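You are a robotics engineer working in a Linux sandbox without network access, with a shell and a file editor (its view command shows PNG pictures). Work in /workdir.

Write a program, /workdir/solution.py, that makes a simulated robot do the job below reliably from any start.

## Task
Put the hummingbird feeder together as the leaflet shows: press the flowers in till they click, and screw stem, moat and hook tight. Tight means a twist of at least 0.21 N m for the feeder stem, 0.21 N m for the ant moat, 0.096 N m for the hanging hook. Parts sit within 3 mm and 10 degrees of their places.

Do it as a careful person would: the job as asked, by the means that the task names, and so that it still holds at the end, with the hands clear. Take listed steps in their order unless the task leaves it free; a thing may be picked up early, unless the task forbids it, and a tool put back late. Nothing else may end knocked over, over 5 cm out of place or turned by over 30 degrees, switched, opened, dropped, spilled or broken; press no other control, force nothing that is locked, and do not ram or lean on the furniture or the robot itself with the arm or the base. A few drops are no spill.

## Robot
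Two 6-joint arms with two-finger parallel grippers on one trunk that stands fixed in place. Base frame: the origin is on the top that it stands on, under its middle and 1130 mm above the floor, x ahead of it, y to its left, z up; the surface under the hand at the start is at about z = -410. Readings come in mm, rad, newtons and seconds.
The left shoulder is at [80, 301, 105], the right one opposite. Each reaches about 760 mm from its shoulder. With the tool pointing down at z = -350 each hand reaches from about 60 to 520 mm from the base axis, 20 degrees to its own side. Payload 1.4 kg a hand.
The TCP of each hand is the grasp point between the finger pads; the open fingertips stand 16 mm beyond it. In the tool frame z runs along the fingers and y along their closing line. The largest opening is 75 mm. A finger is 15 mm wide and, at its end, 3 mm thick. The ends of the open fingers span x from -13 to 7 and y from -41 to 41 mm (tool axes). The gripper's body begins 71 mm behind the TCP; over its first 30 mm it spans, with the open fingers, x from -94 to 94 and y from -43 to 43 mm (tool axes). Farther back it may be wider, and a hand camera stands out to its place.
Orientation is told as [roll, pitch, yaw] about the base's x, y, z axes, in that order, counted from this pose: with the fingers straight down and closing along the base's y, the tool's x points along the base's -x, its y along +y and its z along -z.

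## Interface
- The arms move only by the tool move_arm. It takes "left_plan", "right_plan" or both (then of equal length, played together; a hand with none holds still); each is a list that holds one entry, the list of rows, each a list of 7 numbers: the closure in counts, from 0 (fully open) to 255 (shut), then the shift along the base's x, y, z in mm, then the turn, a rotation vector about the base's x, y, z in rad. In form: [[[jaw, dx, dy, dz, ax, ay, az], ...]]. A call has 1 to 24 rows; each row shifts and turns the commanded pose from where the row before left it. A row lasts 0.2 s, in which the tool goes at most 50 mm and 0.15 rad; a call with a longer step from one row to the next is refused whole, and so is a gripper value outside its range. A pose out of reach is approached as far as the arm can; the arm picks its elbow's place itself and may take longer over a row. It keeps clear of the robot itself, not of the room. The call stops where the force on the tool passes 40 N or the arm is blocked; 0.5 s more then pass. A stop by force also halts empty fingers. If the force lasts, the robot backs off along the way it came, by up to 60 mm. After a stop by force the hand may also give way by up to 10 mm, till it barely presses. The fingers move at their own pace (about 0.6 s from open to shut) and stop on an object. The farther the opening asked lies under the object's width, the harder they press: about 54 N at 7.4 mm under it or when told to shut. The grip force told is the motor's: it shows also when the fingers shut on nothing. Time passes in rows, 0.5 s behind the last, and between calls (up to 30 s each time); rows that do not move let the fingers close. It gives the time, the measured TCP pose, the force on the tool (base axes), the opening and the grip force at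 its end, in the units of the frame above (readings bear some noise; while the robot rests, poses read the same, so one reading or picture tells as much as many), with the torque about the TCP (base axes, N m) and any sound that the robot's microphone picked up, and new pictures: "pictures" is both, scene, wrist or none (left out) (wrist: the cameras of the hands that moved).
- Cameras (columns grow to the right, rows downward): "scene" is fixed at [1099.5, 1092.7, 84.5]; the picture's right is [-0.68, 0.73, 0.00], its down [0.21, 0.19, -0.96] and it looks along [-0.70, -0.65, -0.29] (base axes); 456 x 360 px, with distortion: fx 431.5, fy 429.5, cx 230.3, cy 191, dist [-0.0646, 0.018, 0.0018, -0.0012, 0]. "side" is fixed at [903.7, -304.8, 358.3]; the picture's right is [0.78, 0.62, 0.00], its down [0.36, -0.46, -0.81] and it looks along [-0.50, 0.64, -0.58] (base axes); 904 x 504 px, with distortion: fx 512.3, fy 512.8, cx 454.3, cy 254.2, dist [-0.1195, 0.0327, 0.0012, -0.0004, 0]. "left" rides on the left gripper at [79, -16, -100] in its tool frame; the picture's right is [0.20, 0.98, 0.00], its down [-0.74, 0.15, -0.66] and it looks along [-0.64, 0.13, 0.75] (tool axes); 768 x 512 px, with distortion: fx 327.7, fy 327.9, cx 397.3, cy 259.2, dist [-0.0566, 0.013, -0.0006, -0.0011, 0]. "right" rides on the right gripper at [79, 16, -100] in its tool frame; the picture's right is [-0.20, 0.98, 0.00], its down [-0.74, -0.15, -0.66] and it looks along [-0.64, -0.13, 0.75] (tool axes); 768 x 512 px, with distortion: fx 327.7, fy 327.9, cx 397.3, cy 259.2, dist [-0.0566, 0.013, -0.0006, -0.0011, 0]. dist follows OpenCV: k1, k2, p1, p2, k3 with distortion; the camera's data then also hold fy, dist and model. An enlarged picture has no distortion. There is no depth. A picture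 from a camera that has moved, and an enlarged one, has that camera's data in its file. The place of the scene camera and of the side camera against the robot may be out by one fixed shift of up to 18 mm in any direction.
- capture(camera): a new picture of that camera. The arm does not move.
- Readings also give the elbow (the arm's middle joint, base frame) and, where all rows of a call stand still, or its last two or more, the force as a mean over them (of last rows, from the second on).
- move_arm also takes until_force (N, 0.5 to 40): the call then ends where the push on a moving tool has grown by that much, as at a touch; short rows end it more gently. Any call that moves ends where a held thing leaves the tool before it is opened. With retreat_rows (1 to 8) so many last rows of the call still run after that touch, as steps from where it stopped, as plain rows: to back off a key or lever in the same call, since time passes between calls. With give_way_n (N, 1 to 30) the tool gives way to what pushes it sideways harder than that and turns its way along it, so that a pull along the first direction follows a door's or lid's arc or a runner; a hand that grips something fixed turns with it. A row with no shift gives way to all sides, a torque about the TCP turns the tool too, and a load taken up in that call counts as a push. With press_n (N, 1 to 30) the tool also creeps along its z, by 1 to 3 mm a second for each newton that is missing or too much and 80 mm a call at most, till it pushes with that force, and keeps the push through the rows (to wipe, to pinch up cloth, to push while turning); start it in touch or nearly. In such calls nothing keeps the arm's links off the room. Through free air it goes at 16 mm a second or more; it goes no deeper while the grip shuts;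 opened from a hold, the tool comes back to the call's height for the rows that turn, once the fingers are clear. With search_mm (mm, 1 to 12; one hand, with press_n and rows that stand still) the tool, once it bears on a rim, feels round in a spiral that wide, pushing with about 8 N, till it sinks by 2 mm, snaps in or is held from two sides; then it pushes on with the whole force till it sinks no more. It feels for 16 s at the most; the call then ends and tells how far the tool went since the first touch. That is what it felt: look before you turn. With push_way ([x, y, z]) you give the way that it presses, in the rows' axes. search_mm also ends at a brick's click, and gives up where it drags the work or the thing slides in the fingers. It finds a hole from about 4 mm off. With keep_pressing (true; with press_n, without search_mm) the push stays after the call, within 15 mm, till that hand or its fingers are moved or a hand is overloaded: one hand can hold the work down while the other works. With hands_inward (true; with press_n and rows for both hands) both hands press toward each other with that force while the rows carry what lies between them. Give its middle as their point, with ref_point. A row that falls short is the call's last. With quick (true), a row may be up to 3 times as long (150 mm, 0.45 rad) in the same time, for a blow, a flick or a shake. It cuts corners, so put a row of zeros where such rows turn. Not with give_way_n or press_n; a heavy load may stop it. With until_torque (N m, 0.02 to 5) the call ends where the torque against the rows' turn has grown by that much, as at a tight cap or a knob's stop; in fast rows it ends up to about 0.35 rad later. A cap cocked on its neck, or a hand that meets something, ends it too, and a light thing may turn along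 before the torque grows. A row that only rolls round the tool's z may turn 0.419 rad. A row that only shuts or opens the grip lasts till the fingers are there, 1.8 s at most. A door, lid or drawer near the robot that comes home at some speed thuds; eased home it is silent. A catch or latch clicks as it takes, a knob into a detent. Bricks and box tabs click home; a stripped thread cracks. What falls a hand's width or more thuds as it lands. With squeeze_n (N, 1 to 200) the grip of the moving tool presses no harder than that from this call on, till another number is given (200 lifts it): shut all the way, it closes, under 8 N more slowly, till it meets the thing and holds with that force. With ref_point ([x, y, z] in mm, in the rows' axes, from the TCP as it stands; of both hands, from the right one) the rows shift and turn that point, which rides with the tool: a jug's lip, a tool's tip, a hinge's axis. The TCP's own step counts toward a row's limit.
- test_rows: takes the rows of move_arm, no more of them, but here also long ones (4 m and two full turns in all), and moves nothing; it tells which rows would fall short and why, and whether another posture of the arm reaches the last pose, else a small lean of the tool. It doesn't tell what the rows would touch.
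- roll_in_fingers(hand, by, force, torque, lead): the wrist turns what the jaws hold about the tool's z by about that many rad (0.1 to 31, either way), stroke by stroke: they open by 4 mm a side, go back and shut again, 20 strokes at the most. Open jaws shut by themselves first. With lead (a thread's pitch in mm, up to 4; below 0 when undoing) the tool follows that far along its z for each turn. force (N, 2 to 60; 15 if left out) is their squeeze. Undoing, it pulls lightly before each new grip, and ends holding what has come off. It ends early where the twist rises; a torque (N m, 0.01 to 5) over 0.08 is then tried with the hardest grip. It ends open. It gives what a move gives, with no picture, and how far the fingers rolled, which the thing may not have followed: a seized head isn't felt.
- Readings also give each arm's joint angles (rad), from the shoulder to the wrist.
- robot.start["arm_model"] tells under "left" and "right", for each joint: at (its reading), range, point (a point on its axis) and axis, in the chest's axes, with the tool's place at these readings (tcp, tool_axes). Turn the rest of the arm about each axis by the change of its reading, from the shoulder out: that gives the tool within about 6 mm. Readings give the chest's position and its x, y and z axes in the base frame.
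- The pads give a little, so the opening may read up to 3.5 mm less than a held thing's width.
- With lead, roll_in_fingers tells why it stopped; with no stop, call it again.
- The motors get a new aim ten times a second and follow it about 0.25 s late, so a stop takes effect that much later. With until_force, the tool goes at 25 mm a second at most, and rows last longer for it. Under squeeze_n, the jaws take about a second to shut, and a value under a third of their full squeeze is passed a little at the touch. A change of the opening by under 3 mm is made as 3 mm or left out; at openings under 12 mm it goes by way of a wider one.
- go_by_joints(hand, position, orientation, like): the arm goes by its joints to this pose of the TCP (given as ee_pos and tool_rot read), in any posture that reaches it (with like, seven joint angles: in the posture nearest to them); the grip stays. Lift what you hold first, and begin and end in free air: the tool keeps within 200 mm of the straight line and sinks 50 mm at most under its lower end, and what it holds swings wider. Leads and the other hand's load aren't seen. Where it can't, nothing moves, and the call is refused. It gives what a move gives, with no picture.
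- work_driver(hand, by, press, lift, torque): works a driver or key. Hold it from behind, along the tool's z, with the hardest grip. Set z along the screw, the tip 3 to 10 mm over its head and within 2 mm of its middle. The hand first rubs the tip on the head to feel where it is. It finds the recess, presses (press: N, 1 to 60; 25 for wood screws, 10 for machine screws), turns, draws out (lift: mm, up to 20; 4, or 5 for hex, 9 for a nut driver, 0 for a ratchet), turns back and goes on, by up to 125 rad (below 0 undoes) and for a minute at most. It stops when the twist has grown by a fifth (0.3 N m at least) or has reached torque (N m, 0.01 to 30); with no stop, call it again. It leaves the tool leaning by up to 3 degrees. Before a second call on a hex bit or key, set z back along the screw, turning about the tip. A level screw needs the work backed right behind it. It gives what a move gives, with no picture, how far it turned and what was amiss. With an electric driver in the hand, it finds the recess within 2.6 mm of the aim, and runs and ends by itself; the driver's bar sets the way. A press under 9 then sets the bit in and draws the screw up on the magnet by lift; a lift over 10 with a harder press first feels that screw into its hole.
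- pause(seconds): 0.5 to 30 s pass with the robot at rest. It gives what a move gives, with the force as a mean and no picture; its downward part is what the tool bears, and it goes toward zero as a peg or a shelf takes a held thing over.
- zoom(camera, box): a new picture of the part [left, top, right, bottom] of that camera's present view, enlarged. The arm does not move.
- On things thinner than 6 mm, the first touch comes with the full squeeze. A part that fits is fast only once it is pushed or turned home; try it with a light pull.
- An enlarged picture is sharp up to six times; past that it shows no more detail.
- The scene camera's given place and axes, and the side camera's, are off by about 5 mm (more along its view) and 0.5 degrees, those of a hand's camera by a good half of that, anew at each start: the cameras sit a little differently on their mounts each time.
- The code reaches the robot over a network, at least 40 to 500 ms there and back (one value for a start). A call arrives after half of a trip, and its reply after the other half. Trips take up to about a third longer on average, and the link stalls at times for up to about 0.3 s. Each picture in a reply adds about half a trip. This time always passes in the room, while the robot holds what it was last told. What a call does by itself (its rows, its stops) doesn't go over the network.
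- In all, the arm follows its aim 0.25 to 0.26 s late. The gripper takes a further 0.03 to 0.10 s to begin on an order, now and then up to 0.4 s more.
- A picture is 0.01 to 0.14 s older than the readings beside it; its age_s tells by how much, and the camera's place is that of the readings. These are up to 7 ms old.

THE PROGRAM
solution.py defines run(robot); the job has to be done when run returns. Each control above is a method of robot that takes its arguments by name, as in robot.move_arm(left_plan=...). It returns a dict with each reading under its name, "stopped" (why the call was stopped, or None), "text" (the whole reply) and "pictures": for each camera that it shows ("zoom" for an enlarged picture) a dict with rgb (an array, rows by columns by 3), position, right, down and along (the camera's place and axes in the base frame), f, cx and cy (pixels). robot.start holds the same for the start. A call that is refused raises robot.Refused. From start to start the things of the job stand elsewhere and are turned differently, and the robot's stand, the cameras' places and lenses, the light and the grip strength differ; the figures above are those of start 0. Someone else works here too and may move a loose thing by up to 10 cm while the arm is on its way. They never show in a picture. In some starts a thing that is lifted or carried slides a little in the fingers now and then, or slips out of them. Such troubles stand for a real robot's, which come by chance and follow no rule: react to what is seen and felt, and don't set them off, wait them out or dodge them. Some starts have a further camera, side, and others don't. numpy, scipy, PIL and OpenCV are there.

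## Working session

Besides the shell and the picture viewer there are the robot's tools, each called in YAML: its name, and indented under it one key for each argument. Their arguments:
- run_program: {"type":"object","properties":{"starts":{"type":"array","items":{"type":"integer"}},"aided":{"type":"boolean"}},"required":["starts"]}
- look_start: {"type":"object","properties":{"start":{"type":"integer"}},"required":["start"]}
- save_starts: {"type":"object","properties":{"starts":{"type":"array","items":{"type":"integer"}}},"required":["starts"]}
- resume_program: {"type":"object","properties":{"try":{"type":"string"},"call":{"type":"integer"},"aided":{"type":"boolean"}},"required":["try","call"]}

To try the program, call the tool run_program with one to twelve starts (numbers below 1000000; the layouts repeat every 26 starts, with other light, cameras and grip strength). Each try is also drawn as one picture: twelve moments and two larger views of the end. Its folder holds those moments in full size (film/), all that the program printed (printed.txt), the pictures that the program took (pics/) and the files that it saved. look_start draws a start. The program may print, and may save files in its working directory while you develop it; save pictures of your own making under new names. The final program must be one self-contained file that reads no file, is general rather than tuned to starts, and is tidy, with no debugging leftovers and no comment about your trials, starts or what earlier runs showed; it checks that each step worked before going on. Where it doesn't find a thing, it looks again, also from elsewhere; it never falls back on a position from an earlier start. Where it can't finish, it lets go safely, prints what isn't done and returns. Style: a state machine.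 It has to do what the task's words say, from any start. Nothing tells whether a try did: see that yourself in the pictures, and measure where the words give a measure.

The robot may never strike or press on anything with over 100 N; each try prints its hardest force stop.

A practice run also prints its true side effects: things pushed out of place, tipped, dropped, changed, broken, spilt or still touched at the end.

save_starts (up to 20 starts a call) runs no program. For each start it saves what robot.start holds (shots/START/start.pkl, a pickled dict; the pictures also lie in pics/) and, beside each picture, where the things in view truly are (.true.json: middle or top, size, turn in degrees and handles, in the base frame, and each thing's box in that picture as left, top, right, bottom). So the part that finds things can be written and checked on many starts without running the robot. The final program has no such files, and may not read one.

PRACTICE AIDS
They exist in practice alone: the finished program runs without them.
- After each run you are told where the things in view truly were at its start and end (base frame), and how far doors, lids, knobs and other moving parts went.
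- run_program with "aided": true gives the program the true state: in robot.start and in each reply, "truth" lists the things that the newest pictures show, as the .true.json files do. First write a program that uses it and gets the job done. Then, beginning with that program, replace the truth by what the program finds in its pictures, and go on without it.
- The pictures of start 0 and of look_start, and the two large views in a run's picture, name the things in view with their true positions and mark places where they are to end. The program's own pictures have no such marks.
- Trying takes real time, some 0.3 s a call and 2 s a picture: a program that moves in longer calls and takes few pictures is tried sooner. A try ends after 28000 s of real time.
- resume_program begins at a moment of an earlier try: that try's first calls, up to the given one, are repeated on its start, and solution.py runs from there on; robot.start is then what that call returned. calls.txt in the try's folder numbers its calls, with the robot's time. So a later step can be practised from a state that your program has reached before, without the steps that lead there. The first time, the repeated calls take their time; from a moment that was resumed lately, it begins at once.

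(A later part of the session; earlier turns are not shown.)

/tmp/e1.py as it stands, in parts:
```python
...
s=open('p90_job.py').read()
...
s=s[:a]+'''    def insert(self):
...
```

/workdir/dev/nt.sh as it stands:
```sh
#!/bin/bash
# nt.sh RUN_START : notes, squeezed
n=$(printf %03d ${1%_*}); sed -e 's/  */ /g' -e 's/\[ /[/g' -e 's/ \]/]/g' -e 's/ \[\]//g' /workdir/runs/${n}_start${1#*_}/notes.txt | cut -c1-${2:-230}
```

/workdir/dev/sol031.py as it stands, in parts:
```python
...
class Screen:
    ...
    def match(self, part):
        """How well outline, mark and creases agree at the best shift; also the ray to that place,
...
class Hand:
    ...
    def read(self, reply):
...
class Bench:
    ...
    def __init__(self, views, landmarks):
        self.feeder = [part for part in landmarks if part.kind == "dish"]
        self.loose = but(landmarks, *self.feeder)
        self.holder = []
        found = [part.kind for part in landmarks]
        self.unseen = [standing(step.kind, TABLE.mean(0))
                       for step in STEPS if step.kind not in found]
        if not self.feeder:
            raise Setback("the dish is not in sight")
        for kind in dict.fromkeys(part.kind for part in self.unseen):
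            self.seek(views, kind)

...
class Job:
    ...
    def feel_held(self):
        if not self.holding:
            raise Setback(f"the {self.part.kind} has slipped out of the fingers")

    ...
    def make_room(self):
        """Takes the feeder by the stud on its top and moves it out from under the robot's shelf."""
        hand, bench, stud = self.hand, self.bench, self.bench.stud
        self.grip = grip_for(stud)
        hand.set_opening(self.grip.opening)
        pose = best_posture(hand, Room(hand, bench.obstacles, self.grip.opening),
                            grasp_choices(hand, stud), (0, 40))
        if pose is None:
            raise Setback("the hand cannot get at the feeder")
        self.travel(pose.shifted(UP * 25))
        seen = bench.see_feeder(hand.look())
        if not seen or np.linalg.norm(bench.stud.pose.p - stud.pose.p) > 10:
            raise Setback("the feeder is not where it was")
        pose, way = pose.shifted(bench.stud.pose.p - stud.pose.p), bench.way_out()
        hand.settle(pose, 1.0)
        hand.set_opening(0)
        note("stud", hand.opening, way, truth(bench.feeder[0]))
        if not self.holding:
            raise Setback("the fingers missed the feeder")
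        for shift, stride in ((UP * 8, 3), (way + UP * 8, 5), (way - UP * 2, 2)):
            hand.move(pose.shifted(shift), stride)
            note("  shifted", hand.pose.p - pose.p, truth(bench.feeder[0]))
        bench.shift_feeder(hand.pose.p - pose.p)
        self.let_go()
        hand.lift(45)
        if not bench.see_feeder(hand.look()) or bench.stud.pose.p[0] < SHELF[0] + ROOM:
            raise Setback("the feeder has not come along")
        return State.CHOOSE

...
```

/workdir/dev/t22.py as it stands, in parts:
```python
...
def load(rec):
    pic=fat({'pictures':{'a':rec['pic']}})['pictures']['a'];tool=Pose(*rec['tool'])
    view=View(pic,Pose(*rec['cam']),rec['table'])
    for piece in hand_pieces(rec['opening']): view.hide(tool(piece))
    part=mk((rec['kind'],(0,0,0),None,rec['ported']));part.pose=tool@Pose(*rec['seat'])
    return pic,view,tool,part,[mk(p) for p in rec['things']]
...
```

```bash
cd /workdir/runs; for d in 024_* 025_* 026_* 027_* 028_* 031_*; do [ -f $d/notes.txt ] && echo $d $(grep SETBACK $d/notes.txt | sed -e 's/SETBACK the //' -e 's/ is not where it was/:MOVED/' -e 's/ has slipped out of the fingers/:slip/' -e 's/ is not in sight/:unseen/' -e 's/hand cannot get at the /cant:/' | head -6 | tr '\n' ' ' | cut -c1-200); done
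```

```text
024_start104
024_start105 [237] arm was stopped on its way
024_start106 [225] cant:shade
024_start107 [308] hand does not come to its place
024_start108
024_start109
024_start110
024_start111 [135] hook:MOVED
025_start1 [96] flower:slip [160] flower:slip [216] flower:slip [269] stem:slip [293] stem:unseen [317] stem:unseen
025_start12 [95] flower:slip [167] flower:slip [218] flower:MOVED [237] flower:slip [295] stem:slip [318] stem:unseen
025_start17 [98] flower:slip [149] flower:slip [201] hand does not come to its place [222] flower:slip [246] arm was stopped on its way [275] arm was stopped on its way
025_start20 [99] flower:slip [160] flower:slip [227] flower:MOVED [247] flower:slip [308] stem:slip [331] stem:unseen
025_start22 [95] flower:slip [155] flower:slip [218] flower:slip [272] stem:slip [332] moat:slip [395] hook:slip
025_start3 [98] flower:slip [185] flower:slip [242] flower:slip [296] stem:slip [374] moat:slip [433] hook:slip
025_start6 [99] flower:slip [125] hand does not come to its place [166] flower:slip [193] arm was stopped on its way [204] hand does not come to its place [217] flower:MOVED
025_start8 [95] flower:slip [164] flower:slip [207] flower:MOVED [227] flower:slip [287] stem:slip [344] moat:slip
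026_start12 [397] flower:slip [479] stem:slip [516] stem:unseen [539] stem:unseen [562] stem:unseen [585] stem:unseen
026_start130 [337] flower:slip [624] hand does not come to its place [634] hand does not come to its place [831] hook:slip
026_start131 [234] flower:slip [425] stem:slip
026_start133 [278] flower:slip
026_start135 [199] flower:slip
026_start137 [154] flower:slip
026_start140 [300] flower:slip [401] cant:flower [406] cant:flower [411] cant:flower [416] cant:flower [421] cant:flower
026_start144 [122] arm was stopped on its way [375] flower:slip [445] stem:slip [849] fingers missed the hook [861] fingers missed the hook [871] fingers missed the hook
026_start15 [292] flower:slip [643] fingers missed the moat [967] hook:slip [995] fingers missed the hook [1003] hook:MOVED [1026] hook:MOVED
026_start151 [155] flower:slip [582] moat:slip [604] moat:MOVED [639] arm was stopped on its way
026_start153 [222] flower:slip [818] hook:slip [845] fingers missed the hook [859] fingers missed the hook [873] fingers missed the hook [888] fingers missed the hook
026_start17 [80] guard:MOVED [100] guard:MOVED [120] guard:MOVED [141] guard:MOVED [161] guard:MOVED [181] guard:MOVED
027_start173 [566] hand does not come to its place
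027_start180
027_start183
027_start186 [562] arm was stopped on its way
027_start189
027_start192 [522] arm was stopped on its way [528] arm was stopped on its way [533] arm was stopped on its way
027_start195
027_start197 [123] cover:MOVED
027_start199 [347] flower does not click [796] feeder:MOVED
027_start205
027_start207 [430] arm was stopped on its way [450] stem:MOVED
027_start210
028_start208 [60] feeder has not come along [90] ring:slip
028_start211 [126] cover:slip [602] feeder has not come along
028_start212 [129] cover:slip [612] feeder has not come along
028_start215 [823] hook:slip
028_start216 [59] feeder has not come along [606] moat:slip
028_start218 [59] feeder has not come along [119] guard:slip
028_start220 [62] ring:slip [445] fingers missed the stem [476] stem:unseen [500] stem:unseen [524] stem:unseen [548] stem:unseen
028_start222 [62] ring:slip [189] feeder has not come along [882] hand does not come to its place
028_start224 [60] feeder has not come along [593] shade:slip
028_start226 [60] feeder has not come along [570] shade:slip [630] arm was stopped on its way [650] moat:MOVED [726] arm was stopped on its way
028_start228 [234] flower:slip [795] feeder has not come along
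028_start233 [59] feeder has not come along [263] flower:slip
031_start220 [547] shade:slip [930] cant:hook [935] cant:hook [940] cant:hook [944] cant:hook [948] cant:hook
031_start222 [392] flower:slip [494] flower:MOVED
031_start240 [592] shade:slip
031_start243 [801] hook:slip [825] cant:hook [830] cant:hook [835] cant:hook [840] cant:hook [845] cant:hook
031_start245 [414] stem:slip [444] stem:unseen [468] stem:unseen [492] stem:unseen [516] stem:unseen [540] stem:unseen
031_start246 [597] moat:slip [627] moat:MOVED [840] hook:MOVED [863] hook:unseen [886] hook:unseen [909] hook:unseen
031_start249 [158] flower:slip
031_start253 [1349] hook:slip [1372] hook:unseen [1394] hook:unseen [1417] hook:unseen [1440] cant:hook [1445] cant:hook
031_start255 [54] ring:MOVED [438] stem:slip
031_start256 [289] flower:slip
031_start261 [125] arm was stopped on its way [567] shade:slip
031_start265 [196] flower:slip
```

```bash
cd /workdir/runs; cat > /workdir/dev/t31.py <<'E'
import pickle,glob,numpy as np,sys,os
# jumps of loose things not near the hand
for d in sorted(glob.glob('/workdir/runs/02[4578]_*')+glob.glob('/workdir/runs/031_*')):
    if not os.path.exists(d+'/calls.pkl'): continue
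    st,calls,*par=pickle.load(open(d+'/calls.pkl','rb'))
    if par and par[0]: continue
    last={t['name']:(0,np.array(t['centre']),t) for t in st.get('truth',[])};out=[]
    for i,(n,k,r) in enumerate(calls):
        for t in r.get('truth') or []:
            c=np.array(t['centre']);nm=t['name']
            if nm in last:
                j,p,_=last[nm]
                if np.linalg.norm((c-p)[:2])>14 and abs(c[2]-p[2])<1.5 and 'port' not in nm and t['foot_top_z'][0]<-408: out.append('%s[%d-%d] (%d,%d)->(%d,%d)'%(nm.split()[-1],j,i+1,*p[:2],*c[:2]))
            last[nm]=(i+1,c,t)
    print(os.path.basename(d),' '.join(out[:4]))
E
python3 /workdir/dev/t31.py
```

```text
024_start104 stem[135-136] (435,382)->(417,376) cover[283-284] (308,529)->(277,588) dish[339-340] (343,366)->(342,308)
024_start105 dish[325-326] (331,312)->(331,251)
024_start106 shade[223-224] (303,741)->(287,828) dish[310-311] (333,354)->(334,294)
024_start107 dish[312-313] (312,325)->(300,342) dish[316-317] (292,350)->(295,318) dish[318-319] (296,316)->(302,297)
024_start108 
024_start109 
024_start110 
024_start111 dish[323-324] (367,300)->(365,240)
025_start1 
025_start12 
025_start17 moat[429-430] (455,13)->(428,98)
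025_start20 
025_start22 
025_start3 
025_start6 dish[205-206] (367,357)->(348,355) cover[788-789] (303,618)->(313,600)
025_start8 
027_start173 
027_start180 
027_start183 
027_start186 
027_start189 
027_start192 dish[18-19] (321,307)->(308,373)
027_start195 
027_start197 cover[121-122] (314,493)->(243,461)
027_start199 dish[792-793] (321,365)->(283,325)
027_start205 
027_start207 
027_start210 
028_start208 
028_start211 
028_start212 
028_start215 
028_start216 
028_start218 dish[18-19] (321,307)->(316,405)
028_start220 ring[82-83] (290,137)->(196,115)
028_start222 
028_start224 
028_start226 
028_start228 
028_start233 
031_start220 
031_start222 
031_start240 ring[51-52] (262,116)->(202,111)
031_start243 
031_start245 
031_start246 moat[625-626] (386,16)->(408,90)
031_start249 
031_start253 
031_start255 ring[51-52] (315,130)->(254,142) ring[52-53] (254,142)->(222,149)
031_start256 
031_start261 
031_start265 
```

```bash
cd /workdir/dev; ./nt.sh 31_261 220 | awk -F'[][]' '$2>=112 && $2<=150' | head -40; echo; ./nt.sh 31_249 200 | grep -E "press|check .*T\(.* z(29|30|31) " | cut -c1-150 | head -60
```

```text
[112] feeder 0 False 2 0.73 306 [-0.51 -0.75 -0.03] 0.00 T(331 314 z0 y88 t0)
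[112] check 0.00 [0. 0. 0.] [-0. 0.] 0.75 T(331 314 z10 y11 t0) T(331 314 z0 y88 t0)
[114] feeder 0 False 2 0.79 302 [-0.07 -0.11 -0.02] 0.00 T(331 314 z0 y88 t0)
[114] check 0.00 [0. 0. 0.] [-0. 0.] 0.88 T(331 314 z10 y11 t0) T(331 314 z0 y88 t0)
[114] == CHOOSE None
[114] == APPROACH cover
[117] down [0.01 0.16 -0.42] [0. -2. -1. 8. 1. 0.] [-1. 1. -1. -1. -1. -1.]
[118] look 80 [0.3 0.12 -0.56] -21.09 yaw 0.00 tilt -0.00 T(284 517 z0 y99 t0)
[119] down [0.24 0.35 0.09] [-0. -3. 1. 5. 1. 0.] [-1. 1. -1. -1. -1. -1.]
[120] look 25 [-0.04 -0.35 -0.28] -21.09 yaw 0.00 tilt -0.00 T(284 517 z0 y99 t0)
[120] == GRASP cover
[121] down [0.49 0.26 0.15] [-1. -3. 2. 4. -0. 0.] [-1. 1. -1. -1. -1. -1.]
[122] at grasp [-0.35 -0.32 -0.49] T(284 517 z0 y99 t0)
[124] closed 26.70 T(284 516 z0 y99 t0)
[125] ! ['stopped in row 6 (left hand): the held thing left the tool; the commanded pose is now the measured one']
[125] SETBACK the arm was stopped on its way
[125] == RECOVER cover
[126] LOST T(282 516 z0 y96 t0) [288.27 510.35 72.47]
[129] == CHOOSE cover
[129] == SEEK cover
[141] == CHOOSE cover
[141] == APPROACH cover
[144] down [0.28 0.35 -0.65] [0. 0. 0. 0. 0. 0.] [-1. 1. -1. -1. -1. -1.]
[145] look 80 [0.51 0.83 -0.67] -24.12 yaw 0.00 tilt -0.00 T(282 516 z0 y96 t0)
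[146] down [-1.03 -0.95 0.21] [1. 1. -1. 0. 2. 2.] [-1. 1. -1. -1. -1. -1.]
[147] look 25 [-0.43 -0.76 -0.36] -24.10 yaw 0.00 tilt -0.00 T(282 516 z0 y96 t0)
[147] == GRASP cover
[148] down [0.43 -0.59 1.19] [1. 1. -1. 2. 3. 2.] [-1. 1. -1. -1. -1. -1.]
[149] at grasp [-1.41 -1.67 0.96] T(282 516 z0 y96 t0)

[211] press 10 8.00 [-1.48 -0.83 29.19] T(382 321 z30 y58 t1) 
[212] press 15 10.40 [-5.38 -1.13 28.66] T(382 321 z30 y58 t1) 
[213] press 20 11.40 [-7.3 -1.4 28.03] T(382 321 z30 y58 t1) 
[214] press 25 17.50 [-8.49 -1.82 27.3] T(382 321 z29 y58 t2) 
[215] press 30 19.20 [-9.5 -1.88 26.84] T(381 321 z29 y58 t2) 
[216] press 35 24.60 [-10.63 -2.01 26.1] T(381 321 z29 y58 t2) 
[217] press 40 26.00 [-13.31 -2.74 23.38] T(381 321 z29 y58 t1) heard: snap
[222] check 0.97 [0.01 -0.22 0.] [-0.58 0.65] 0.59 T(379 321 z29 y58 t0) T(340 326 z0 y107 t0)
[252] press 10 4.00 [-0.35 -1.21 29.73] T(365 358 z30 y63 t1) 
[253] press 15 8.00 [-1.5 -1.84 29.07] T(364 358 z30 y63 t1) 
[254] press 20 11.20 [-2.67 -2.12 28.6] T(364 358 z30 y63 t1) 
[255] press 25 16.90 [-4.29 -2.65 27.81] T(364 358 z30 y63 t1) 
[256] press 30 20.50 [-7.33 -3.5 27.14] T(364 358 z29 y63 t1) 
[257] press 35 24.40 [-8.14 -3.55 26.03] T(364 358 z29 y63 t1) heard: snap
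[262] check 0.91 [-0.34 0. 0.] [0.06 0.72] 0.85 T(364 358 z29 y63 t0) T(340 326 z0 y107 t0)
[292] press 10 3.80 [-0.44 -1.17 29.82] T(325 364 z30 y31 t1) 
[293] press 15 5.80 [-2.9 -1.5 29.46] T(325 364 z30 y31 t1) 
[294] press 20 12.10 [-2.57 -1.87 28.99] T(325 364 z30 y31 t1) 
[295] press 25 15.60 [-3.75 -2.12 28.63] T(325 364 z30 y31 t1) 
[296] press 30 19.70 [-5.6 -2.64 28.03] T(325 364 z30 y31 t1) 
[297] press 35 23.70 [-6.08 -2.89 27.7] T(325 364 z29 y31 t1) 
[298] press 40 29.00 [-6.86 -3.03 26.43] T(325 364 z29 y30 t1) heard: snap
[303] check 0.91 [-0.22 0.49 -0.] [0.02 -0.41] 0.86 T(325 364 z29 y31 t0) T(340 326 z0 y107 t0)
[335] press 10 2.00 [-0.97 -1.1 30.03] T(299 333 z30 y62 t1) 
[336] press 15 6.80 [-1.88 -1.55 29.39] T(299 333 z30 y61 t1) 
[337] press 20 12.30 [-3.76 -1.6 28.81] T(299 333 z30 y61 t1) 
[338] press 25 14.30 [-4.69 -1.85 28.31] T(299 333 z30 y62 t1) 
[339] press 30 14.80 [-4.96 -2.13 27.14] T(299 332 z29 y62 t1) heard: snap
[344] check 0.90 [-0.09 -0.04 0.] [0.11 0.33] 0.88 T(297 332 z29 y62 t0) T(337 326 z0 y107 t0)
[389] press 10 3.30 [-3.15 -0.03 30.29] T(312 295 z30 y67 t2) 
[390] press 15 5.50 [-4.03 -0.14 29.89] T(311 295 z30 y67 t2) 
[391] press 20 9.80 [-4.62 -0.27 29.43] T(311 295 z30 y67 t2) 
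[392] press 25 14.90 [-4.9 -0.97 28.84] T(311 295 z30 y67 t2) 
[393] press 30 18.00 [-6.06 -0.73 28.52] T(311 295 z29 y67 t2) 
[394] press 35 22.60 [-6.91 -0.73 28.01] T(311 295 z29 y67 t2) 
[395] press 40 25.80 [-7.65 -0.67 26.97] T(311 295 z29 y67 t0) heard: snap
[400] check 0.91 [0.26 -0.11 0.] [-0.79 -0.09] 0.91 T(311 295 z29 y67 t0) T(337 326 z0 y106 t0)
[430] press 10 9.50 [0.26 -1.1 27.04] T(351 290 z30 y112 t1) 
[431] press 15 16.20 [0.27 -1.94 26.02] T(351 290 z30 y112 t1) 
[432] press 20 18.70 [0.69 -2.26 24.96] T(351 290 z30 y112 t1) 
[433] press 25 24.50 [0.75 -2.55 23.58] T(352 289 z29 y112 t1) heard: snap
[438] check 0.95 [0.11 0.24 0.01] [-0.35 -0.65] 0.80 T(351 290 z30 y112 t0) T(337 326 z0 y107 t0)
```

```bash
cd /workdir/dev; ./nt.sh 31_253 200 | grep "regrip\|stroke\|== \(TIGHT\|CHECK\)\|tight after" | awk -F'[][]' '$2>=430' | cut -c1-130 | head -90
```

```text
[456] regrip 20.80 [-0.38 0.06 -0.16] T(371 336 z55 y117 t0)
[459] stroke False 0.01 [0.06 -0.99 -1.13] [-0.69 -0.52] T(372 336 z55 y20 t0) T(372 336 z0 y69 t0) 
[460] stroke False 0.04 [-0.71 -2.54 -1.06] [-0.16 -0.71] T(372 336 z54 y-74 t0) T(372 336 z0 y68 t0) 
[471] regrip 21.10 [-0.35 -0.55 -0.01] T(372 336 z55 y-74 t0)
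[474] stroke True -0.03 [1.51 0.1 -0.19] [-0.11 -0.38] T(374 335 z55 y-83 t0) T(373 335 z0 y70 t0) 
[475] == TIGHTEN stem
[500] regrip 20.80 [-0.52 0.05 0.82] T(374 335 z55 y-94 t0)
[503] stroke True -0.02 [0.38 0.36 -1.02] [-0.11 -0.45] T(374 335 z54 y-109 t0) T(374 335 z0 y70 t0) 
[504] == TIGHTEN stem
[525] regrip 20.80 [-0.46 -0.85 1.12] T(375 335 z55 y-118 t0)
[528] stroke False 0.07 [1.62 -1.57 -1.91] [-0.02 -0.41] T(375 335 z54 y146 t0) T(375 335 z0 y70 t0) 
[529] stroke False 0.05 [0.11 -4.15 -2.13] [-0.02 -0.91] T(375 335 z54 y52 t0) T(375 335 z0 y70 t0) 
[539] regrip 20.80 [-0.99 0.07 2.] T(375 335 z54 y52 t0)
[542] stroke False 0.06 [0.31 -1.14 -2.88] [0.03 -0.4] T(376 335 z53 y-45 t0) T(376 335 z0 y70 t0) 
[543] stroke False 0.03 [-0.33 -2.43 -2.6] [0.25 -0.83] T(375 335 z53 y-140 t0) T(375 335 z0 y69 t0) 
[552] regrip 20.80 [-0.51 0.07 1.56] T(376 335 z53 y-140 t0)
[555] stroke True 0.02 [0.66 -0.45 -1.82] [-0.18 -0.29] T(376 335 z53 y-153 t0) T(376 335 z0 y70 t0) 
[556] == TIGHTEN stem
[579] regrip 20.80 [-0.96 0.91 0.49] T(377 335 z53 y-161 t0)
[582] stroke True -0.04 [0.8 0.02 -0.35] [-0.01 -0.47] T(377 335 z53 y-175 t0) T(377 335 z0 y70 t0) 
[583] == TIGHTEN stem
[606] regrip 20.80 [-0.37 0.64 0.44] T(377 335 z53 y176 t0)
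[609] stroke False 0.05 [-0.14 -1.19 -1.35] [-0.42 -0.34] T(378 335 z53 y79 t0) T(377 335 z0 y70 t0) 
[610] stroke False 0.02 [-0.23 -2.26 -1.27] [0.17 -0.62] T(377 335 z53 y-14 t0) T(377 335 z0 y70 t0) 
[619] regrip 20.80 [-2.39 -0.26 1.47] T(380 335 z53 y-14 t0)
[622] stroke False 0.04 [1.65 -0.33 -2.61] [-0.17 -0.01] T(380 335 z52 y-80 t0) T(380 335 z0 y70 t0) 
[623] stroke False 0.02 [2.15 -2.19 -2.23] [0.51 -0.56] T(380 335 z52 y-148 t0) T(380 335 z0 y70 t0) 
[624] stroke False 0.00 [1.45 -3.02 -2.24] [0.4 -0.95] T(380 335 z52 y154 t0) T(380 335 z0 y69 t0) 
[635] regrip 20.80 [-1.14 -0.49 0.65] T(381 335 z52 y154 t0)
[638] stroke True 0.00 [1.91 0.32 -0.52] [-0.09 -0.27] T(382 335 z52 y149 t0) T(381 335 z0 y70 t0) 
[639] == TIGHTEN stem
[660] regrip 20.80 [0.18 -0.77 1.13] T(382 334 z52 y140 t0)
[663] stroke True -0.01 [0.54 0.77 -1.04] [-0.25 -0.33] T(382 334 z52 y128 t0) T(382 334 z0 y70 t0) 
[664] == TIGHTEN stem
[688] tight after 3.04 idle 0.04
[689] == CHECK stem
[722] == CHECK shade
[788] regrip 46.70 [0.2 0.35 0.7] T(382 334 z142 y158 t0)
[791] stroke True -0.04 [0.97 0.07 -0.6] [-0.25 -0.28] T(384 334 z142 y148 t0) T(384 334 z0 y69 t0) 
[792] == TIGHTEN moat
[813] regrip 46.70 [-2.1 -0.85 -0.52] T(386 334 z142 y140 t0)
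[816] stroke False 0.01 [4.01 -2.04 -0.55] [0.32 -0.53] T(385 334 z142 y43 t0) T(386 334 z0 y69 t0) 
[817] stroke False 0.06 [0.78 -5.37 -0.7] [0.17 -1.3] T(385 334 z141 y-52 t0) T(385 334 z0 y69 t0) 
[827] regrip 47.00 [-0.12 -0.22 2.07] T(385 334 z141 y-52 t0)
[830] stroke True -0.02 [1.62 -0.66 -1.7] [-0.27 -0.09] T(386 334 z141 y-148 t0) T(385 334 z0 y69 t0) 
[831] == TIGHTEN moat
[851] regrip 46.40 [-0.6 0.67 1.37] T(385 334 z141 y-158 t0)
[854] stroke True -0.05 [1.46 -0.17 -1.5] [0.06 -0.21] T(387 334 z141 y-169 t0) T(387 334 z0 y70 t0) 
[855] == TIGHTEN moat
[876] regrip 45.80 [-1.05 -1.43 0.25] T(388 334 z141 y-178 t0)
[879] stroke True -0.04 [1.82 1.54 -0.53] [-0.13 -0.18] T(388 334 z141 y156 t0) T(388 334 z0 y71 t0) 
[880] == TIGHTEN moat
[903] regrip 45.40 [-1.48 -0.89 0.55] T(389 334 z141 y147 t0)
[906] stroke True 0.01 [2.31 1.38 -0.69] [0.05 -0.21] T(390 334 z141 y137 t0) T(390 334 z0 y71 t0) 
[907] == TIGHTEN moat
[929] regrip 46.70 [-0.31 0.02 0.76] T(390 334 z141 y127 t0)
[932] stroke True 0.00 [0.61 0.33 -0.93] [-0.08 -0.15] T(391 334 z141 y114 t0) T(391 334 z0 y71 t0) 
[933] == TIGHTEN moat
[955] regrip 47.00 [-0.95 -0.13 0.45] T(392 334 z141 y104 t0)
[958] stroke True 0.02 [1.51 0.74 -0.63] [-0.1 -0.16] T(392 334 z141 y85 t0) T(392 334 z0 y71 t0) 
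[959] == TIGHTEN moat
[982] regrip 47.00 [-0.74 -0.44 -0.03] T(393 334 z141 y74 t0)
[985] stroke True 0.00 [1.56 0.38 -0.08] [-0.12 -0.24] T(394 334 z141 y64 t0) T(393 334 z1 y72 t0) 
[986] == TIGHTEN moat
[1007] regrip 45.80 [-2.48 -1.41 0.75] T(396 334 z141 y55 t0)
[1010] stroke True 0.01 [3.54 0.92 -0.82] [0.23 -0.29] T(396 334 z141 y26 t0) T(396 334 z0 y72 t0) 
[1011] == TIGHTEN moat
[1033] regrip 47.00 [-0.78 -0.72 1.23] T(399 333 z141 y16 t0)
[1036] stroke True 0.01 [1.49 1.2 -1.49] [0.16 -0.12] T(399 333 z141 y8 t0) T(399 333 z0 y73 t0) 
[1037] == TIGHTEN moat
[1060] regrip 45.40 [-0.59 -0.12 0.24] T(400 333 z141 y-2 t0)
[1063] stroke True -0.07 [1.73 0.6 -0.16] [-0.03 -0.19] T(401 333 z141 y-11 t0) T(401 333 z0 y74 t0) 
[1064] == TIGHTEN moat
[1087] regrip 47.00 [-0.94 0.11 -0.46] T(402 333 z141 y-19 t0)
[1090] stroke True 0.00 [1.85 0.27 0.63] [-0.04 -0.44] T(402 333 z141 y-37 t0) T(402 333 z0 y74 t0) 
[1091] == TIGHTEN moat
[1113] regrip 47.00 [-0.38 -0.42 1.11] T(402 333 z140 y-46 t0)
[1116] stroke True -0.02 [0.71 0.53 -1.] [-0.2 -0.2] T(403 333 z140 y-60 t0) T(403 333 z0 y74 t0) 
[1117] == TIGHTEN moat
[1139] regrip 46.40 [-0.42 0.45 0.06] T(403 333 z140 y-69 t0)
[1142] stroke True 0.04 [0.55 0.88 -0.14] [-0.04 -0.16] T(403 333 z140 y-81 t0) T(403 333 z0 y74 t0) 
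[1143] == TIGHTEN moat
[1166] regrip 45.80 [0.25 -0.56 1.09] T(403 333 z140 y-90 t0)
[1169] stroke True -0.02 [1.52 0.69 -1.2] [0.06 -0.22] T(405 333 z140 y-93 t0) T(405 332 z0 y76 t0) 
[1170] == TIGHTEN moat
[1192] regrip 47.00 [-0.74 -0.15 -0.57] T(405 332 z140 y-103 t0)
[1195] stroke False 0.10 [1.39 -1.72 -0.51] [-0.42 -0.61] T(405 332 z140 y160 t0) T(405 332 z0 y76 t0) 
[1196] stroke False 0.02 [-0.08 -4.14 -0.6] [-0.04 -0.43] T(405 332 z140 y66 t0) T(405 332 z0 y76 t0) 
[1206] regrip 46.70 [-2. -0.42 2.4] T(407 333 z140 y66 t0)
[1209] stroke False 0.03 [1.78 -0.27 -3.83] [0.16 -0.33] T(407 333 z139 y2 t0) T(407 333 z0 y75 t0) 
```

```bash
cd /workdir/dev; cat > t32.py <<'E'
import pickle,numpy as np,sys,glob
np.set_printoptions(precision=3,suppress=True,linewidth=200)
st,calls,*_=pickle.load(open('/workdir/runs/031_start249/calls.pkl','rb'))
for i in (400,433,434,436,438,len(calls)-3):
    while not calls[i-1][2].get('truth'): i+=1
    print(i,[(t['foot_top_z'][0],t['tilt']) for t in calls[i-1][2]['truth'] if 'port' in t['name']])
st,calls,*_=pickle.load(open('/workdir/runs/031_start253/calls.pkl','rb'))
for i in [*range(926,936),*range(1190,1197)]:
    n,k,r=calls[i-1]
    if n=='move_arm': print(i,len(k['left_plan'][0]),{a:b for a,b in k.items() if a!='left_plan'},r['left_ft_force'],r['left_ft_torque'],r['left_joint angles'][-1],r['left_grip_width'],r['stopped'])
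print(calls[931][2]['text'][:600])
E
python3 t32.py
```

```text
400 [(-381.0, 0), (-381.0, 0), (-381.0, 0), (-417.0, 56), (-381.0, 0), (-381.0, 0)]
433 [(-381.0, 0), (-381.0, 0), (-381.0, 0), (-381.0, 1), (-381.0, 0), (-381.0, 0)]
434 [(-381.0, 0), (-381.0, 0), (-381.0, 0), (-379.0, 1), (-381.0, 0), (-381.0, 0)]
436 [(-381.0, 0), (-381.0, 0), (-381.0, 0), (-380.0, 0), (-381.0, 0), (-381.0, 0)]
438 [(-381.0, 0), (-381.0, 0), (-381.0, 0), (-380.0, 0), (-381.0, 0), (-381.0, 0)]
1028 [(-381.0, 0), (-381.0, 0), (-381.0, 0), (-380.0, 0), (-381.0, 0), (-381.0, 0)]
926 9 {} [-0.5, 0.0, 1.3] [0.02, -0.02, -0.03] 1.606 64.6 None
927 9 {} [0.4, -0.7, 1.2] [0.0, 0.03, 0.02] 1.604 64.6 None
928 9 {} [-0.1, -0.5, 0.6] [0.01, 0.04, 0.01] 1.606 64.6 None
929 1 {} [-1.7, 0.2, 2.4] [0.07, -0.11, 0.05] 1.606 46.7 None
930 2 {'until_force': 5} [-0.1, 0.7, 1.6] [0.12, -0.12, 0.05] 1.606 46.7 stopped in row 1 (left hand): the force on the tool changed by as much as was asked; the commanded pose now lies on the row's line, as far along as the tool got
931 2 {} [-0.5, -1.1, 16.7] [0.0, 0.13, -0.01] 1.606 46.7 None
932 24 {'until_torque': 0.1} [-0.3, 0.4, 2.9] [0.25, -0.06, 0.0] 1.388 46.7 stopped in row 5 (left hand): the torque grew by the amount asked; the commanded pose is now the measured one
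933 2 {} [-0.2, 0.5, 3.2] [0.16, -0.12, -0.01] 1.388 46.7 None
934 2 {} [2.7, -0.9, 16.1] [0.01, 0.32, -0.02] 1.391 46.7 None
935 2 {} [1.1, 0.4, 27.6] [-0.12, 0.44, 0.0] 1.398 46.7 None
1190 9 {} [-1.0, -0.2, 1.0] [0.02, 0.01, -0.03] 1.614 63.7 None
1191 9 {} [-0.4, -0.6, 0.8] [0.02, 0.05, 0.02] 1.614 63.7 None
1192 1 {} [-1.5, 0.4, 2.0] [0.02, -0.1, -0.01] 1.609 47.0 None
1193 2 {'until_force': 5} [-2.2, -0.5, 0.4] [0.11, -0.07, 0.03] 1.607 47.0 stopped in row 1 (left hand): the force on the tool changed by as much as was asked; the commanded pose now lies on the row's line, as far along as the tool got
1194 2 {} [-2.7, -0.1, 20.3] [0.29, -0.43, -0.02] 1.609 47.0 None
1195 24 {'until_torque': 0.1} [0.4, -0.3, 19.2] [0.29, 0.35, 0.1] 0.042 47.0 None
1196 22 {'until_torque': 0.1} [0.7, -0.1, 16.1] [0.11, 0.25, 0.02] -1.463 46.7 None
t: 1713.2
left_ee_pos: [389.8, 336.5, -246.3]
left_tool_rot: [0.049, -0.021, 1.611]
left_ft_force: [-0.3, 0.4, 2.9]
left_ft_torque: [0.25, -0.06, 0.0]
left_grip_width: 46.7
left_grasp_force: 60.1
left_joint angles: [-0.225, 1.086, 0.0, 1.911, 0.192, 1.6, 1.388]
left_elbow: [307.0, 357.2, 228.1]
right_ee_pos: [300.1, -248.9, 110.9]
right_tool_rot: [-0.007, 0.014, 0.013]
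right_ft_force: [0.1, -0.1, -0.1]
right_ft_torque: [0.02, -0.04, 0.01]
right_grip_width: 74.9
right_grasp_force: 0.1
right_joint angles: [0.182, 0.079, 0.0, 1.803, 1.276, 1.576, 0.169]
right_elbow: [100.1, -292.9, 367.9]
left jo
```

```bash
cd /workdir/dev; cat > t33.py <<'E'
import pickle,numpy as np,sys,glob,os,re
np.set_printoptions(precision=1,suppress=True,linewidth=200)
rows=[]
for d in sorted(glob.glob('/workdir/runs/02[678]_*')+glob.glob('/workdir/runs/031_*')):
    if not os.path.exists(d+'/calls.pkl'): continue
    st,calls,*par=pickle.load(open(d+'/calls.pkl','rb'))
    L=open(d+'/notes.txt').read().split('\n');first=None
    for l in L:
        m=re.match(r'\[(\d+)\] == PRESS',l)
        if m: first=int(m.group(1))+1
        m=re.match(r'\[(\d+)\]\s+press (\d+) .*snap',l)
        if m:
            i=int(m.group(1));r0,r1,r2,r3,r4=[calls[j-1][2] for j in (first,i,i+1,i+2,i+3)]
            p=lambda r:np.array(r['left_ee_pos'])
            def z(r):
                T=[t for t in r.get('truth',[]) if 'port' in t['name']]
                return min(T,key=lambda t:np.linalg.norm(np.array(t['centre'][:2])-p(r0)[:2]))['foot_top_z'][0] if T else 0
            rows.append((os.path.basename(d),i,int(m.group(2)),r0['left_ft_force'][2],r1['left_ft_force'][2],r2['left_ft_force'][2],p(r1)-p(r0),p(r2)-p(r0),z(r1),z(r2),z(r4)))
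print(len(rows))
for r in rows:
    if r[-1]!=-381 or r[-2]!=-381: print(r)
F=np.array([r[2:6] for r in rows]);print(np.percentile(F,[0,5,25,50,75,95,100],axis=0))
print(np.percentile(np.array([np.r_[r[6],r[7]] for r in rows]),[0,5,25,50,75,95,100],axis=0))
E
python3 t33.py
```

```text
277
('026_start130', 270, 25, 6.1, 16.4, -1.5, array([-1.4, -1.6, -1.9]), array([ 0.3, -2.5, -0.2]), -381.0, -380.0, -381.0)
('026_start130', 315, 30, 4.3, 21.8, -2.4, array([-1.2, -1.4, -2.5]), array([ 0.4, -0.8, -0.2]), -381.0, -380.0, -381.0)
('026_start130', 387, 25, 7.4, 13.9, -2.2, array([-1.7, -1.2, -1.5]), array([-0.7, -0.1,  0. ]), -381.0, -380.0, -381.0)
('026_start130', 460, 15, 0.4, 13.1, -1.1, array([ 3.7, -1.5, -4.4]), array([ 1.4,  0. , -0.8]), -381.0, -380.0, -381.0)
('026_start131', 319, 30, 5.2, 17.9, -1.8, array([-4.8, -3.2, -2.6]), array([-3.3, -0.9,  0.1]), -381.0, -380.0, -381.0)
('026_start131', 362, 30, 3.4, 16.8, -1.0, array([-3.2, -2.1, -2.3]), array([-0.7, -0.5, -0.2]), -381.0, -380.0, -381.0)
('026_start133', 259, 30, 4.4, 19.4, -1.6, array([-5.9, -0.8, -2.1]), array([-1.8, -1. ,  0. ]), -381.0, -380.0, -381.0)
('026_start133', 332, 38, 5.3, 26.3, -2.3, array([-1.7,  0.5, -2.4]), array([-2.1, -1.1,  0.4]), -381.0, -380.0, -381.0)
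('026_start133', 368, 25, 6.2, 15.8, -1.5, array([-2.4,  0.2, -1.7]), array([-1.6, -0.3,  0. ]), -381.0, -380.0, -381.0)
('026_start135', 302, 25, 4.3, 15.2, -1.6, array([-9.5, -1.5, -4.4]), array([-4.5, -1.5, -0.1]), -381.0, -380.0, -381.0)
('026_start135', 343, 30, 2.3, 18.2, -1.5, array([-7.7,  1.2, -4.3]), array([-7.2, -2.2,  0.4]), -381.0, -380.0, -381.0)
('026_start135', 382, 30, 4.6, 15.9, -0.2, array([-4.2,  0. , -2.8]), array([-0.2, -0.8,  0.2]), -381.0, -380.0, -381.0)
('026_start137', 379, 30, 3.9, 19.9, -2.6, array([-6.3, -0.7, -2.4]), array([-2.9, -0.3,  0.3]), -381.0, -380.0, -381.0)
('026_start140', 395, 30, 7.2, 22.5, -2.7, array([-3.8, -1.2, -1.5]), array([-2.3,  0.2,  0.6]), -381.0, -380.0, -381.0)
('026_start144', 315, 25, 6.9, 16.3, -1.6, array([-3.2, -4.1, -1.7]), array([-1.3, -0.2, -0.2]), -381.0, -380.0, -381.0)
('026_start144', 426, 20, 1.3, 19.4, -0.6, array([ 0.1, -1.7, -2.5]), array([-3.6, -0.2, -0.4]), -381.0, -380.0, -381.0)
('026_start15', 273, 34, 3.9, 23.0, -1.2, array([-6.1, -2. , -3.4]), array([-0.3, -1.5,  0.1]), -381.0, -380.0, -381.0)
('026_start15', 355, 25, 4.2, 17.3, -1.2, array([-4.8, -1. , -2.6]), array([-3.2,  0.2, -0.1]), -381.0, -380.0, -381.0)
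('026_start15', 394, 38, 4.4, 29.3, -2.7, array([-4.1, -1.1, -3.4]), array([-2.5, -1.2,  0.6]), -381.0, -380.0, -381.0)
('026_start15', 437, 15, 0.9, 14.8, -0.8, array([ 0.5, -3.3, -4.7]), array([ 5.2, -3.5, -0.2]), -381.0, -380.0, -381.0)
('026_start151', 207, 15, 4.5, 7.3, 0.4, array([-7.7, -2.3, -3.5]), array([-0.4, -0.1, -0.1]), -381.0, -380.0, -381.0)
('026_start151', 280, 25, 0.2, 11.8, -2.1, array([-6.8, -4.1, -3. ]), array([-1.8, -1.2,  0. ]), -381.0, -380.0, -381.0)
('026_start153', 354, 30, 4.8, 24.2, -0.4, array([-5.7, -4.2, -1.8]), array([-5.1, -1.2, -0.5]), -381.0, -380.0, -381.0)
('027_start173', 289, 15, 2.3, 5.0, 0.1, array([-2.4, -1.5, -2.1]), array([1.2, 0.3, 0. ]), -381.0, -380.0, -381.0)
('027_start173', 375, 25, 2.6, 10.5, -0.4, array([-3.7, -1.9, -2.4]), array([-1. , -1.5,  0.1]), -381.0, -380.0, -381.0)
('027_start180', 347, 25, 5.6, 15.4, -2.3, array([-4.9, -1.1, -2.1]), array([-3.2, -1.2,  0.3]), -381.0, -380.0, -381.0)
('027_start183', 413, 25, 4.0, 15.3, -3.2, array([-3.9, -1.9, -1.9]), array([-2.6, -0.5,  0.4]), -381.0, -380.0, -381.0)
('027_start192', 323, 38, 5.7, 26.2, -1.6, array([-1. , -2.3, -2.8]), array([-1.5, -1. , -0.5]), -381.0, -380.0, -381.0)
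('027_start195', 374, 30, 4.5, 16.7, -1.1, array([-5.9, -2.3, -3.3]), array([-4.1, -1.3, -0.1]), -381.0, -380.0, -381.0)
('027_start195', 409, 30, 5.8, 19.1, -2.7, array([-5.1, -0.6, -2.9]), array([-5.7, -0.9,  1. ]), -381.0, -379.0, -381.0)
('027_start197', 289, 25, 4.3, 14.6, -1.7, array([-6.3, -2.7, -2.7]), array([-2.7, -0.9,  0.3]), -381.0, -380.0, -381.0)
('027_start197', 371, 30, 4.2, 16.8, -2.2, array([-5.5, -1.7, -3. ]), array([-2.6, -0.2, -0.1]), -381.0, -380.0, -381.0)
('027_start199', 308, 20, 4.4, 6.5, -1.1, array([-6.9, -4.5, -2.9]), array([-2.9, -2.9,  0.1]), -381.0, -380.0, -381.0)
('027_start199', 373, 25, 6.8, 9.8, -0.8, array([-1.2, -2. , -2.1]), array([-0.2, -0.7,  0.7]), -381.0, -380.0, -381.0)
('027_start199', 427, 48, 2.5, 26.9, -2.3, array([-3.2, -3.1, -5. ]), array([-5.6, -0.7, -0.3]), -381.0, -380.0, -381.0)
('027_start205', 397, 25, 4.5, 17.1, -2.5, array([-6.1, -3.3, -1.6]), array([-2.2, -0.9, -0.4]), -381.0, -380.0, -381.0)
('027_start207', 199, 25, 4.0, 18.0, -2.3, array([-4.3, -0.1, -1.7]), array([-2.4, -0.5,  0.9]), -381.0, -379.0, -381.0)
('027_start207', 282, 34, 5.4, 24.1, -0.5, array([-4.9, -2.2, -1.9]), array([-1.8, -2.3,  0.1]), -381.0, -380.0, -381.0)
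('027_start207', 367, 30, 6.7, 19.3, -3.5, array([-2.6,  0.6, -1.7]), array([-6.7,  0. ,  1.4]), -381.0, -379.0, -381.0)
('027_start210', 323, 20, 2.2, 6.6, -1.5, array([-2.6, -1.3, -1.7]), array([-1.7, -0.2, -0.4]), -381.0, -380.0, -381.0)
('027_start210', 360, 38, 1.2, 22.6, -1.4, array([-6.4, -3.2, -3. ]), array([-6.5,  0.6,  0.5]), -381.0, -380.0, -381.0)
('028_start208', 285, 30, 3.5, 20.8, -1.4, array([-6. , -1.3, -2.8]), array([-1. ,  0.5, -0.2]), -381.0, -380.0, -381.0)
('028_start208', 363, 25, 3.8, 15.7, -1.9, array([-4.2, -0.7, -1.7]), array([-1.3,  0.3,  0.6]), -381.0, -380.0, -381.0)
('028_start208', 403, 35, 6.0, 24.2, -2.1, array([-2.4,  0.6, -2.2]), array([-0.8, -0.5,  0.5]), -381.0, -380.0, -381.0)
('028_start211', 217, 25, 4.1, 16.1, -2.6, array([-8.3, -0.8, -2.4]), array([-5. , -1.1,  0.8]), -381.0, -380.0, -381.0)
('028_start211', 294, 35, 3.8, 24.2, -1.7, array([-4.5,  0. , -2.6]), array([-0.9, -1.1,  0.4]), -381.0, -380.0, -381.0)
('028_start211', 333, 30, 5.5, 19.2, -1.4, array([-2. ,  0.8, -1.8]), array([-1.4, -1.8,  0.7]), -381.0, -380.0, -381.0)
('028_start211', 373, 25, 4.8, 16.6, -2.2, array([-2.3,  0.7, -1.8]), array([-0.6, -0.8,  0.1]), -381.0, -380.0, -381.0)
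('028_start212', 372, 30, 4.6, 22.2, -1.9, array([-4.4, -0.2, -1.9]), array([-1.4, -0.1,  0.2]), -381.0, -380.0, -381.0)
('028_start215', 353, 30, 0.8, 17.3, -1.2, array([-7. , -0.1, -3. ]), array([-4.2, -1.5, -0.7]), -381.0, -380.0, -381.0)
('028_start216', 214, 35, 4.5, 27.9, -2.1, array([-5.9,  1.3, -3.7]), array([-2.4,  0.3,  2.1]), -381.0, -378.0, -381.0)
('028_start216', 417, 40, 3.2, 28.6, -2.0, array([-4.4,  0.7, -3.4]), array([-3.9, -0.8,  0. ]), -381.0, -380.0, -381.0)
('028_start218', 269, 35, 4.0, 26.3, -1.3, array([-8.1, -5. , -3.1]), array([-2.5, -1.7, -0.2]), -381.0, -380.0, -381.0)
('028_start218', 391, 40, 4.3, 26.8, -3.4, array([-1.6, -2.6, -3. ]), array([-3.3, -0.6,  0.5]), -381.0, -379.0, -381.0)
('028_start220', 338, 25, 4.0, 17.1, -2.8, array([-0.4, -1. , -1.4]), array([-1.6, -0.9, -0.2]), -381.0, -380.0, -381.0)
('028_start222', 407, 30, 5.4, 25.3, -2.7, array([-0.8, -2.2, -2.1]), array([-4.9, -5.7,  1.9]), -381.0, -379.0, -381.0)
('028_start224', 209, 30, 4.8, 19.8, -1.4, array([-10. ,  -1.4,  -3.5]), array([-7.2, -0.7, -0.3]), -381.0, -380.0, -381.0)
('028_start224', 344, 20, 4.3, 11.9, -0.6, array([-4. , -2. , -2.4]), array([-1. , -1.7, -0.4]), -381.0, -380.0, -381.0)
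('028_start224', 383, 25, 4.7, 15.7, -2.8, array([-2.2, -1.6, -2.1]), array([-1.6, -0.5,  0.8]), -381.0, -379.0, -381.0)
('028_start228', 378, 35, 3.5, 25.1, -1.8, array([-2.1, -0.5, -2.8]), array([-0.7, -0.6, -0.4]), -381.0, -380.0, -381.0)
('028_start233', 319, 20, 6.4, 11.3, -1.2, array([-2.5, -1.1, -1.1]), array([-1.7, -1.2,  0.3]), -381.0, -380.0, -381.0)
('028_start233', 395, 40, 5.2, 27.3, -2.4, array([-0.9,  0. , -2.4]), array([-1.1, -1. ,  0. ]), -381.0, -380.0, -381.0)
('028_start233', 435, 35, 3.0, 24.4, -1.7, array([-1.8, -0.2, -2.2]), array([-2.8, -1.1,  0.1]), -381.0, -380.0, -381.0)
('031_start220', 314, 25, 5.5, 15.2, -2.0, array([ 0.2, -0.5, -1.8]), array([-1.1, -0.3,  0. ]), -381.0, -380.0, -381.0)
('031_start222', 373, 35, 1.9, 26.0, -0.9, array([-4.4, -4.6, -2. ]), array([-2.5, -2.3,  0.1]), -381.0, -380.0, -381.0)
('031_start222', 593, 15, 0.5, 12.3, -1.2, array([ 1.9, -1.1, -3.5]), array([-1.6, -2.2,  0.1]), -381.0, -380.0, -381.0)
('031_start245', 232, 45, 4.6, 28.6, -0.7, array([-17.8,  -0.3, -10.5]), array([-6.8, -1.8, -0.4]), -381.0, -380.0, -381.0)
('031_start245', 275, 35, 3.1, 23.4, -1.9, array([-9.8, -1. , -4.5]), array([-1.1, -1. ,  0. ]), -381.0, -380.0, -381.0)
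('031_start245', 314, 20, 4.1, 9.1, -2.0, array([-6.5, -0.2, -2.7]), array([-2.8, -1.1,  0.2]), -381.0, -380.0, -381.0)
('031_start245', 352, 30, 3.7, 17.9, -2.9, array([-7.8,  0.4, -3.6]), array([-2.2, -0.3, -0.2]), -381.0, -380.0, -381.0)
('031_start246', 260, 25, 3.9, 16.4, -2.5, array([-0.3, -0.8, -1.4]), array([-0.7, -0.8,  0.1]), -381.0, -380.0, -381.0)
('031_start246', 299, 25, 6.0, 18.9, -2.0, array([ 1.1,  0.3, -1.9]), array([-1.5, -0.4, -0.1]), -381.0, -380.0, -381.0)
('031_start246', 387, 30, 4.2, 24.1, -2.9, array([-2.6, -0.3, -1.9]), array([-2.1, -0.4,  0. ]), -381.0, -380.0, -381.0)
('031_start249', 339, 30, 3.8, 14.8, -1.0, array([-5.1, -2. , -3.1]), array([-2.4, -1.1,  1.1]), -381.0, -379.0, -381.0)
('031_start249', 433, 25, 1.4, 24.5, 0.5, array([ 0.8, -2.7, -6. ]), array([0.3, 0.4, 0.9]), -381.0, -379.0, -380.0)
('031_start253', 310, 30, 1.3, 21.6, -1.0, array([-1.2, -0.5, -2.4]), array([-0.4, -0.4, -0.3]), -381.0, -380.0, -381.0)
('031_start255', 291, 35, 4.6, 22.7, -1.7, array([-7.3, -3.7, -3.6]), array([-0.6, -1.6, -0.1]), -381.0, -380.0, -381.0)
('031_start255', 329, 25, 5.2, 13.7, -2.5, array([-4. , -2.3, -2.2]), array([-1.4, -1.7,  0.5]), -381.0, -380.0, -381.0)
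('031_start255', 417, 20, 1.9, 7.1, -2.5, array([-9.1, -0.7, -3. ]), array([-3.4,  0.4, -0.2]), -381.0, -380.0, -381.0)
('031_start256', 405, 40, 5.2, 25.5, -1.1, array([-9.2, -0.3, -4.4]), array([-0.6, -0.7,  0.2]), -381.0, -380.0, -381.0)
('031_start256', 487, 35, 0.4, 30.6, -0.9, array([ 0.3, -3.1, -6.8]), array([-3.7, -0.2,  0.8]), -381.0, -380.0, -381.0)
('031_start261', 207, 35, 5.5, 25.0, -1.5, array([-9.2, -2.1, -3.3]), array([-3.8,  1.1, -0.1]), -381.0, -380.0, -381.0)
('031_start261', 369, 30, 3.9, 17.3, -2.1, array([-3.4, -2.3, -2.5]), array([-0.8, -0.3,  1.1]), -381.0, -379.0, -381.0)
('031_start265', 335, 20, 4.8, 13.6, -1.1, array([-4.2, -0.2, -3. ]), array([-0.8, -0.4,  0.1]), -381.0, -380.0, -381.0)
('031_start265', 385, 35, 4.4, 17.1, -1.6, array([-6.8,  0.5, -4.2]), array([-4.6, -0.3,  0.1]), -381.0, -380.0, -381.0)
[[15.  -0.3  5.  -3.5]
 [20.   1.3 11.7 -2.6]
 [25.   3.3 16.5 -1.6]
 [30.   4.2 20.1 -1. ]
 [30.   5.  24.3 -0.2]
 [40.   6.3 28.6  1.6]
 [48.   8.7 33.9  4.1]]
[[-17.8  -5.7 -10.5  -9.7  -5.7  -1.9]
 [-10.   -4.1  -4.9  -4.7  -1.8  -1.3]
 [ -7.7  -2.5  -3.5  -2.4  -1.1  -0.9]
 [ -4.9  -1.4  -2.5  -1.3  -0.8  -0.6]
 [ -2.8  -0.6  -2.   -0.6  -0.4  -0.2]
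 [ -0.4   0.5  -1.5   0.2   0.3   0.6]
 [  3.7   2.5  -0.9   5.2   1.1   2.1]]
```

```bash
cd /workdir/dev; cat > t34.py <<'E'
import glob,os,re
for d in sorted(glob.glob('/workdir/runs/02[78]_*')+glob.glob('/workdir/runs/031_*')):
    if not os.path.exists(d+'/notes.txt'): continue
    out={};k=None
    for l in open(d+'/notes.txt'):
        m=re.match(r'\[(\d+)\] == (\w+) (\w+)',l)
        if m: k=m.group(3)
        m=re.match(r'\[\d+\]\s+stroke (\w+) .*?T\(\d+ \d+ z(\d+)',l)
        if m: out.setdefault(k,[]).append(m.group(2)[-1] if m.group(1)=='True' else '.')
    print(os.path.basename(d),*[k+':'+''.join(v) for k,v in out.items()])
E
python3 t34.py
```

```text
027_start173 stem:............2 moat:........0....9 hook:....3.....................88
027_start180 stem:............2 moat:............9 hook:........................88
027_start183 stem:............2 moat:............9 hook:.........................8
027_start186 stem:............2 moat:............9 hook:.........................8
027_start189 stem:............2 moat:..2....0.....9 hook:.........................8
027_start192 stem:............2 moat:...........99 hook:.........................8
027_start195 stem:............2 moat:............9 hook:........................88
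027_start197 stem:............2 moat:............9 hook:.........................8
027_start199 stem:............2 moat:.............0 hook:.........................8
027_start205 stem:5......3..3...22 moat:............9 hook:.........................8
027_start207 stem:............2 moat:............9 hook:.........................8
027_start210 stem:............2 moat:............9 hook:.........................8
028_start208 stem:............2 moat:............9 hook:.........................8
028_start211 stem:............2 moat:............9 hook:.........................8
028_start212 stem:............2 moat:............9 hook:.........................8
028_start215 stem:............2 moat:........00...9.9 hook:.........................8
028_start216 stem:............2 moat:............9 hook:.........................8
028_start218 stem:............2 moat:............9 hook:.........................8
028_start220
028_start222 stem:............2 moat:........0....9 hook:.........................8
028_start224 stem:............2 moat:............9 hook:.........................8
028_start226 stem:............2 moat:............9 hook:.........................8
028_start228 stem:............2 moat:............9 hook:.........................8
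028_start233 stem:............2 moat:............9 hook:.........................8
031_start220 stem:............2 moat:2..2..1..000...9.9
031_start222 stem:............2 moat:2..11..1..000.....9 hook:.....3........1...........888
031_start240 stem:...........2.2 moat:2..1..1..0.....9 hook:.....................9...8
031_start243 stem:............2 moat:222...........9
031_start245
031_start246 stem:............2 moat:..11..........9
031_start249 stem:............2 moat:........0....9 hook:.........................8
031_start253 stem:..54....33.....22 moat:2..11111111111000.....9999
031_start255 stem:............2 moat:.............9 hook:.........................8
031_start256 stem:............2 moat:......0.....9 hook:.........................8
031_start261 stem:............2 moat:............9 hook:.........................8
031_start265 stem:............2 moat:............9 hook:.........................8
```

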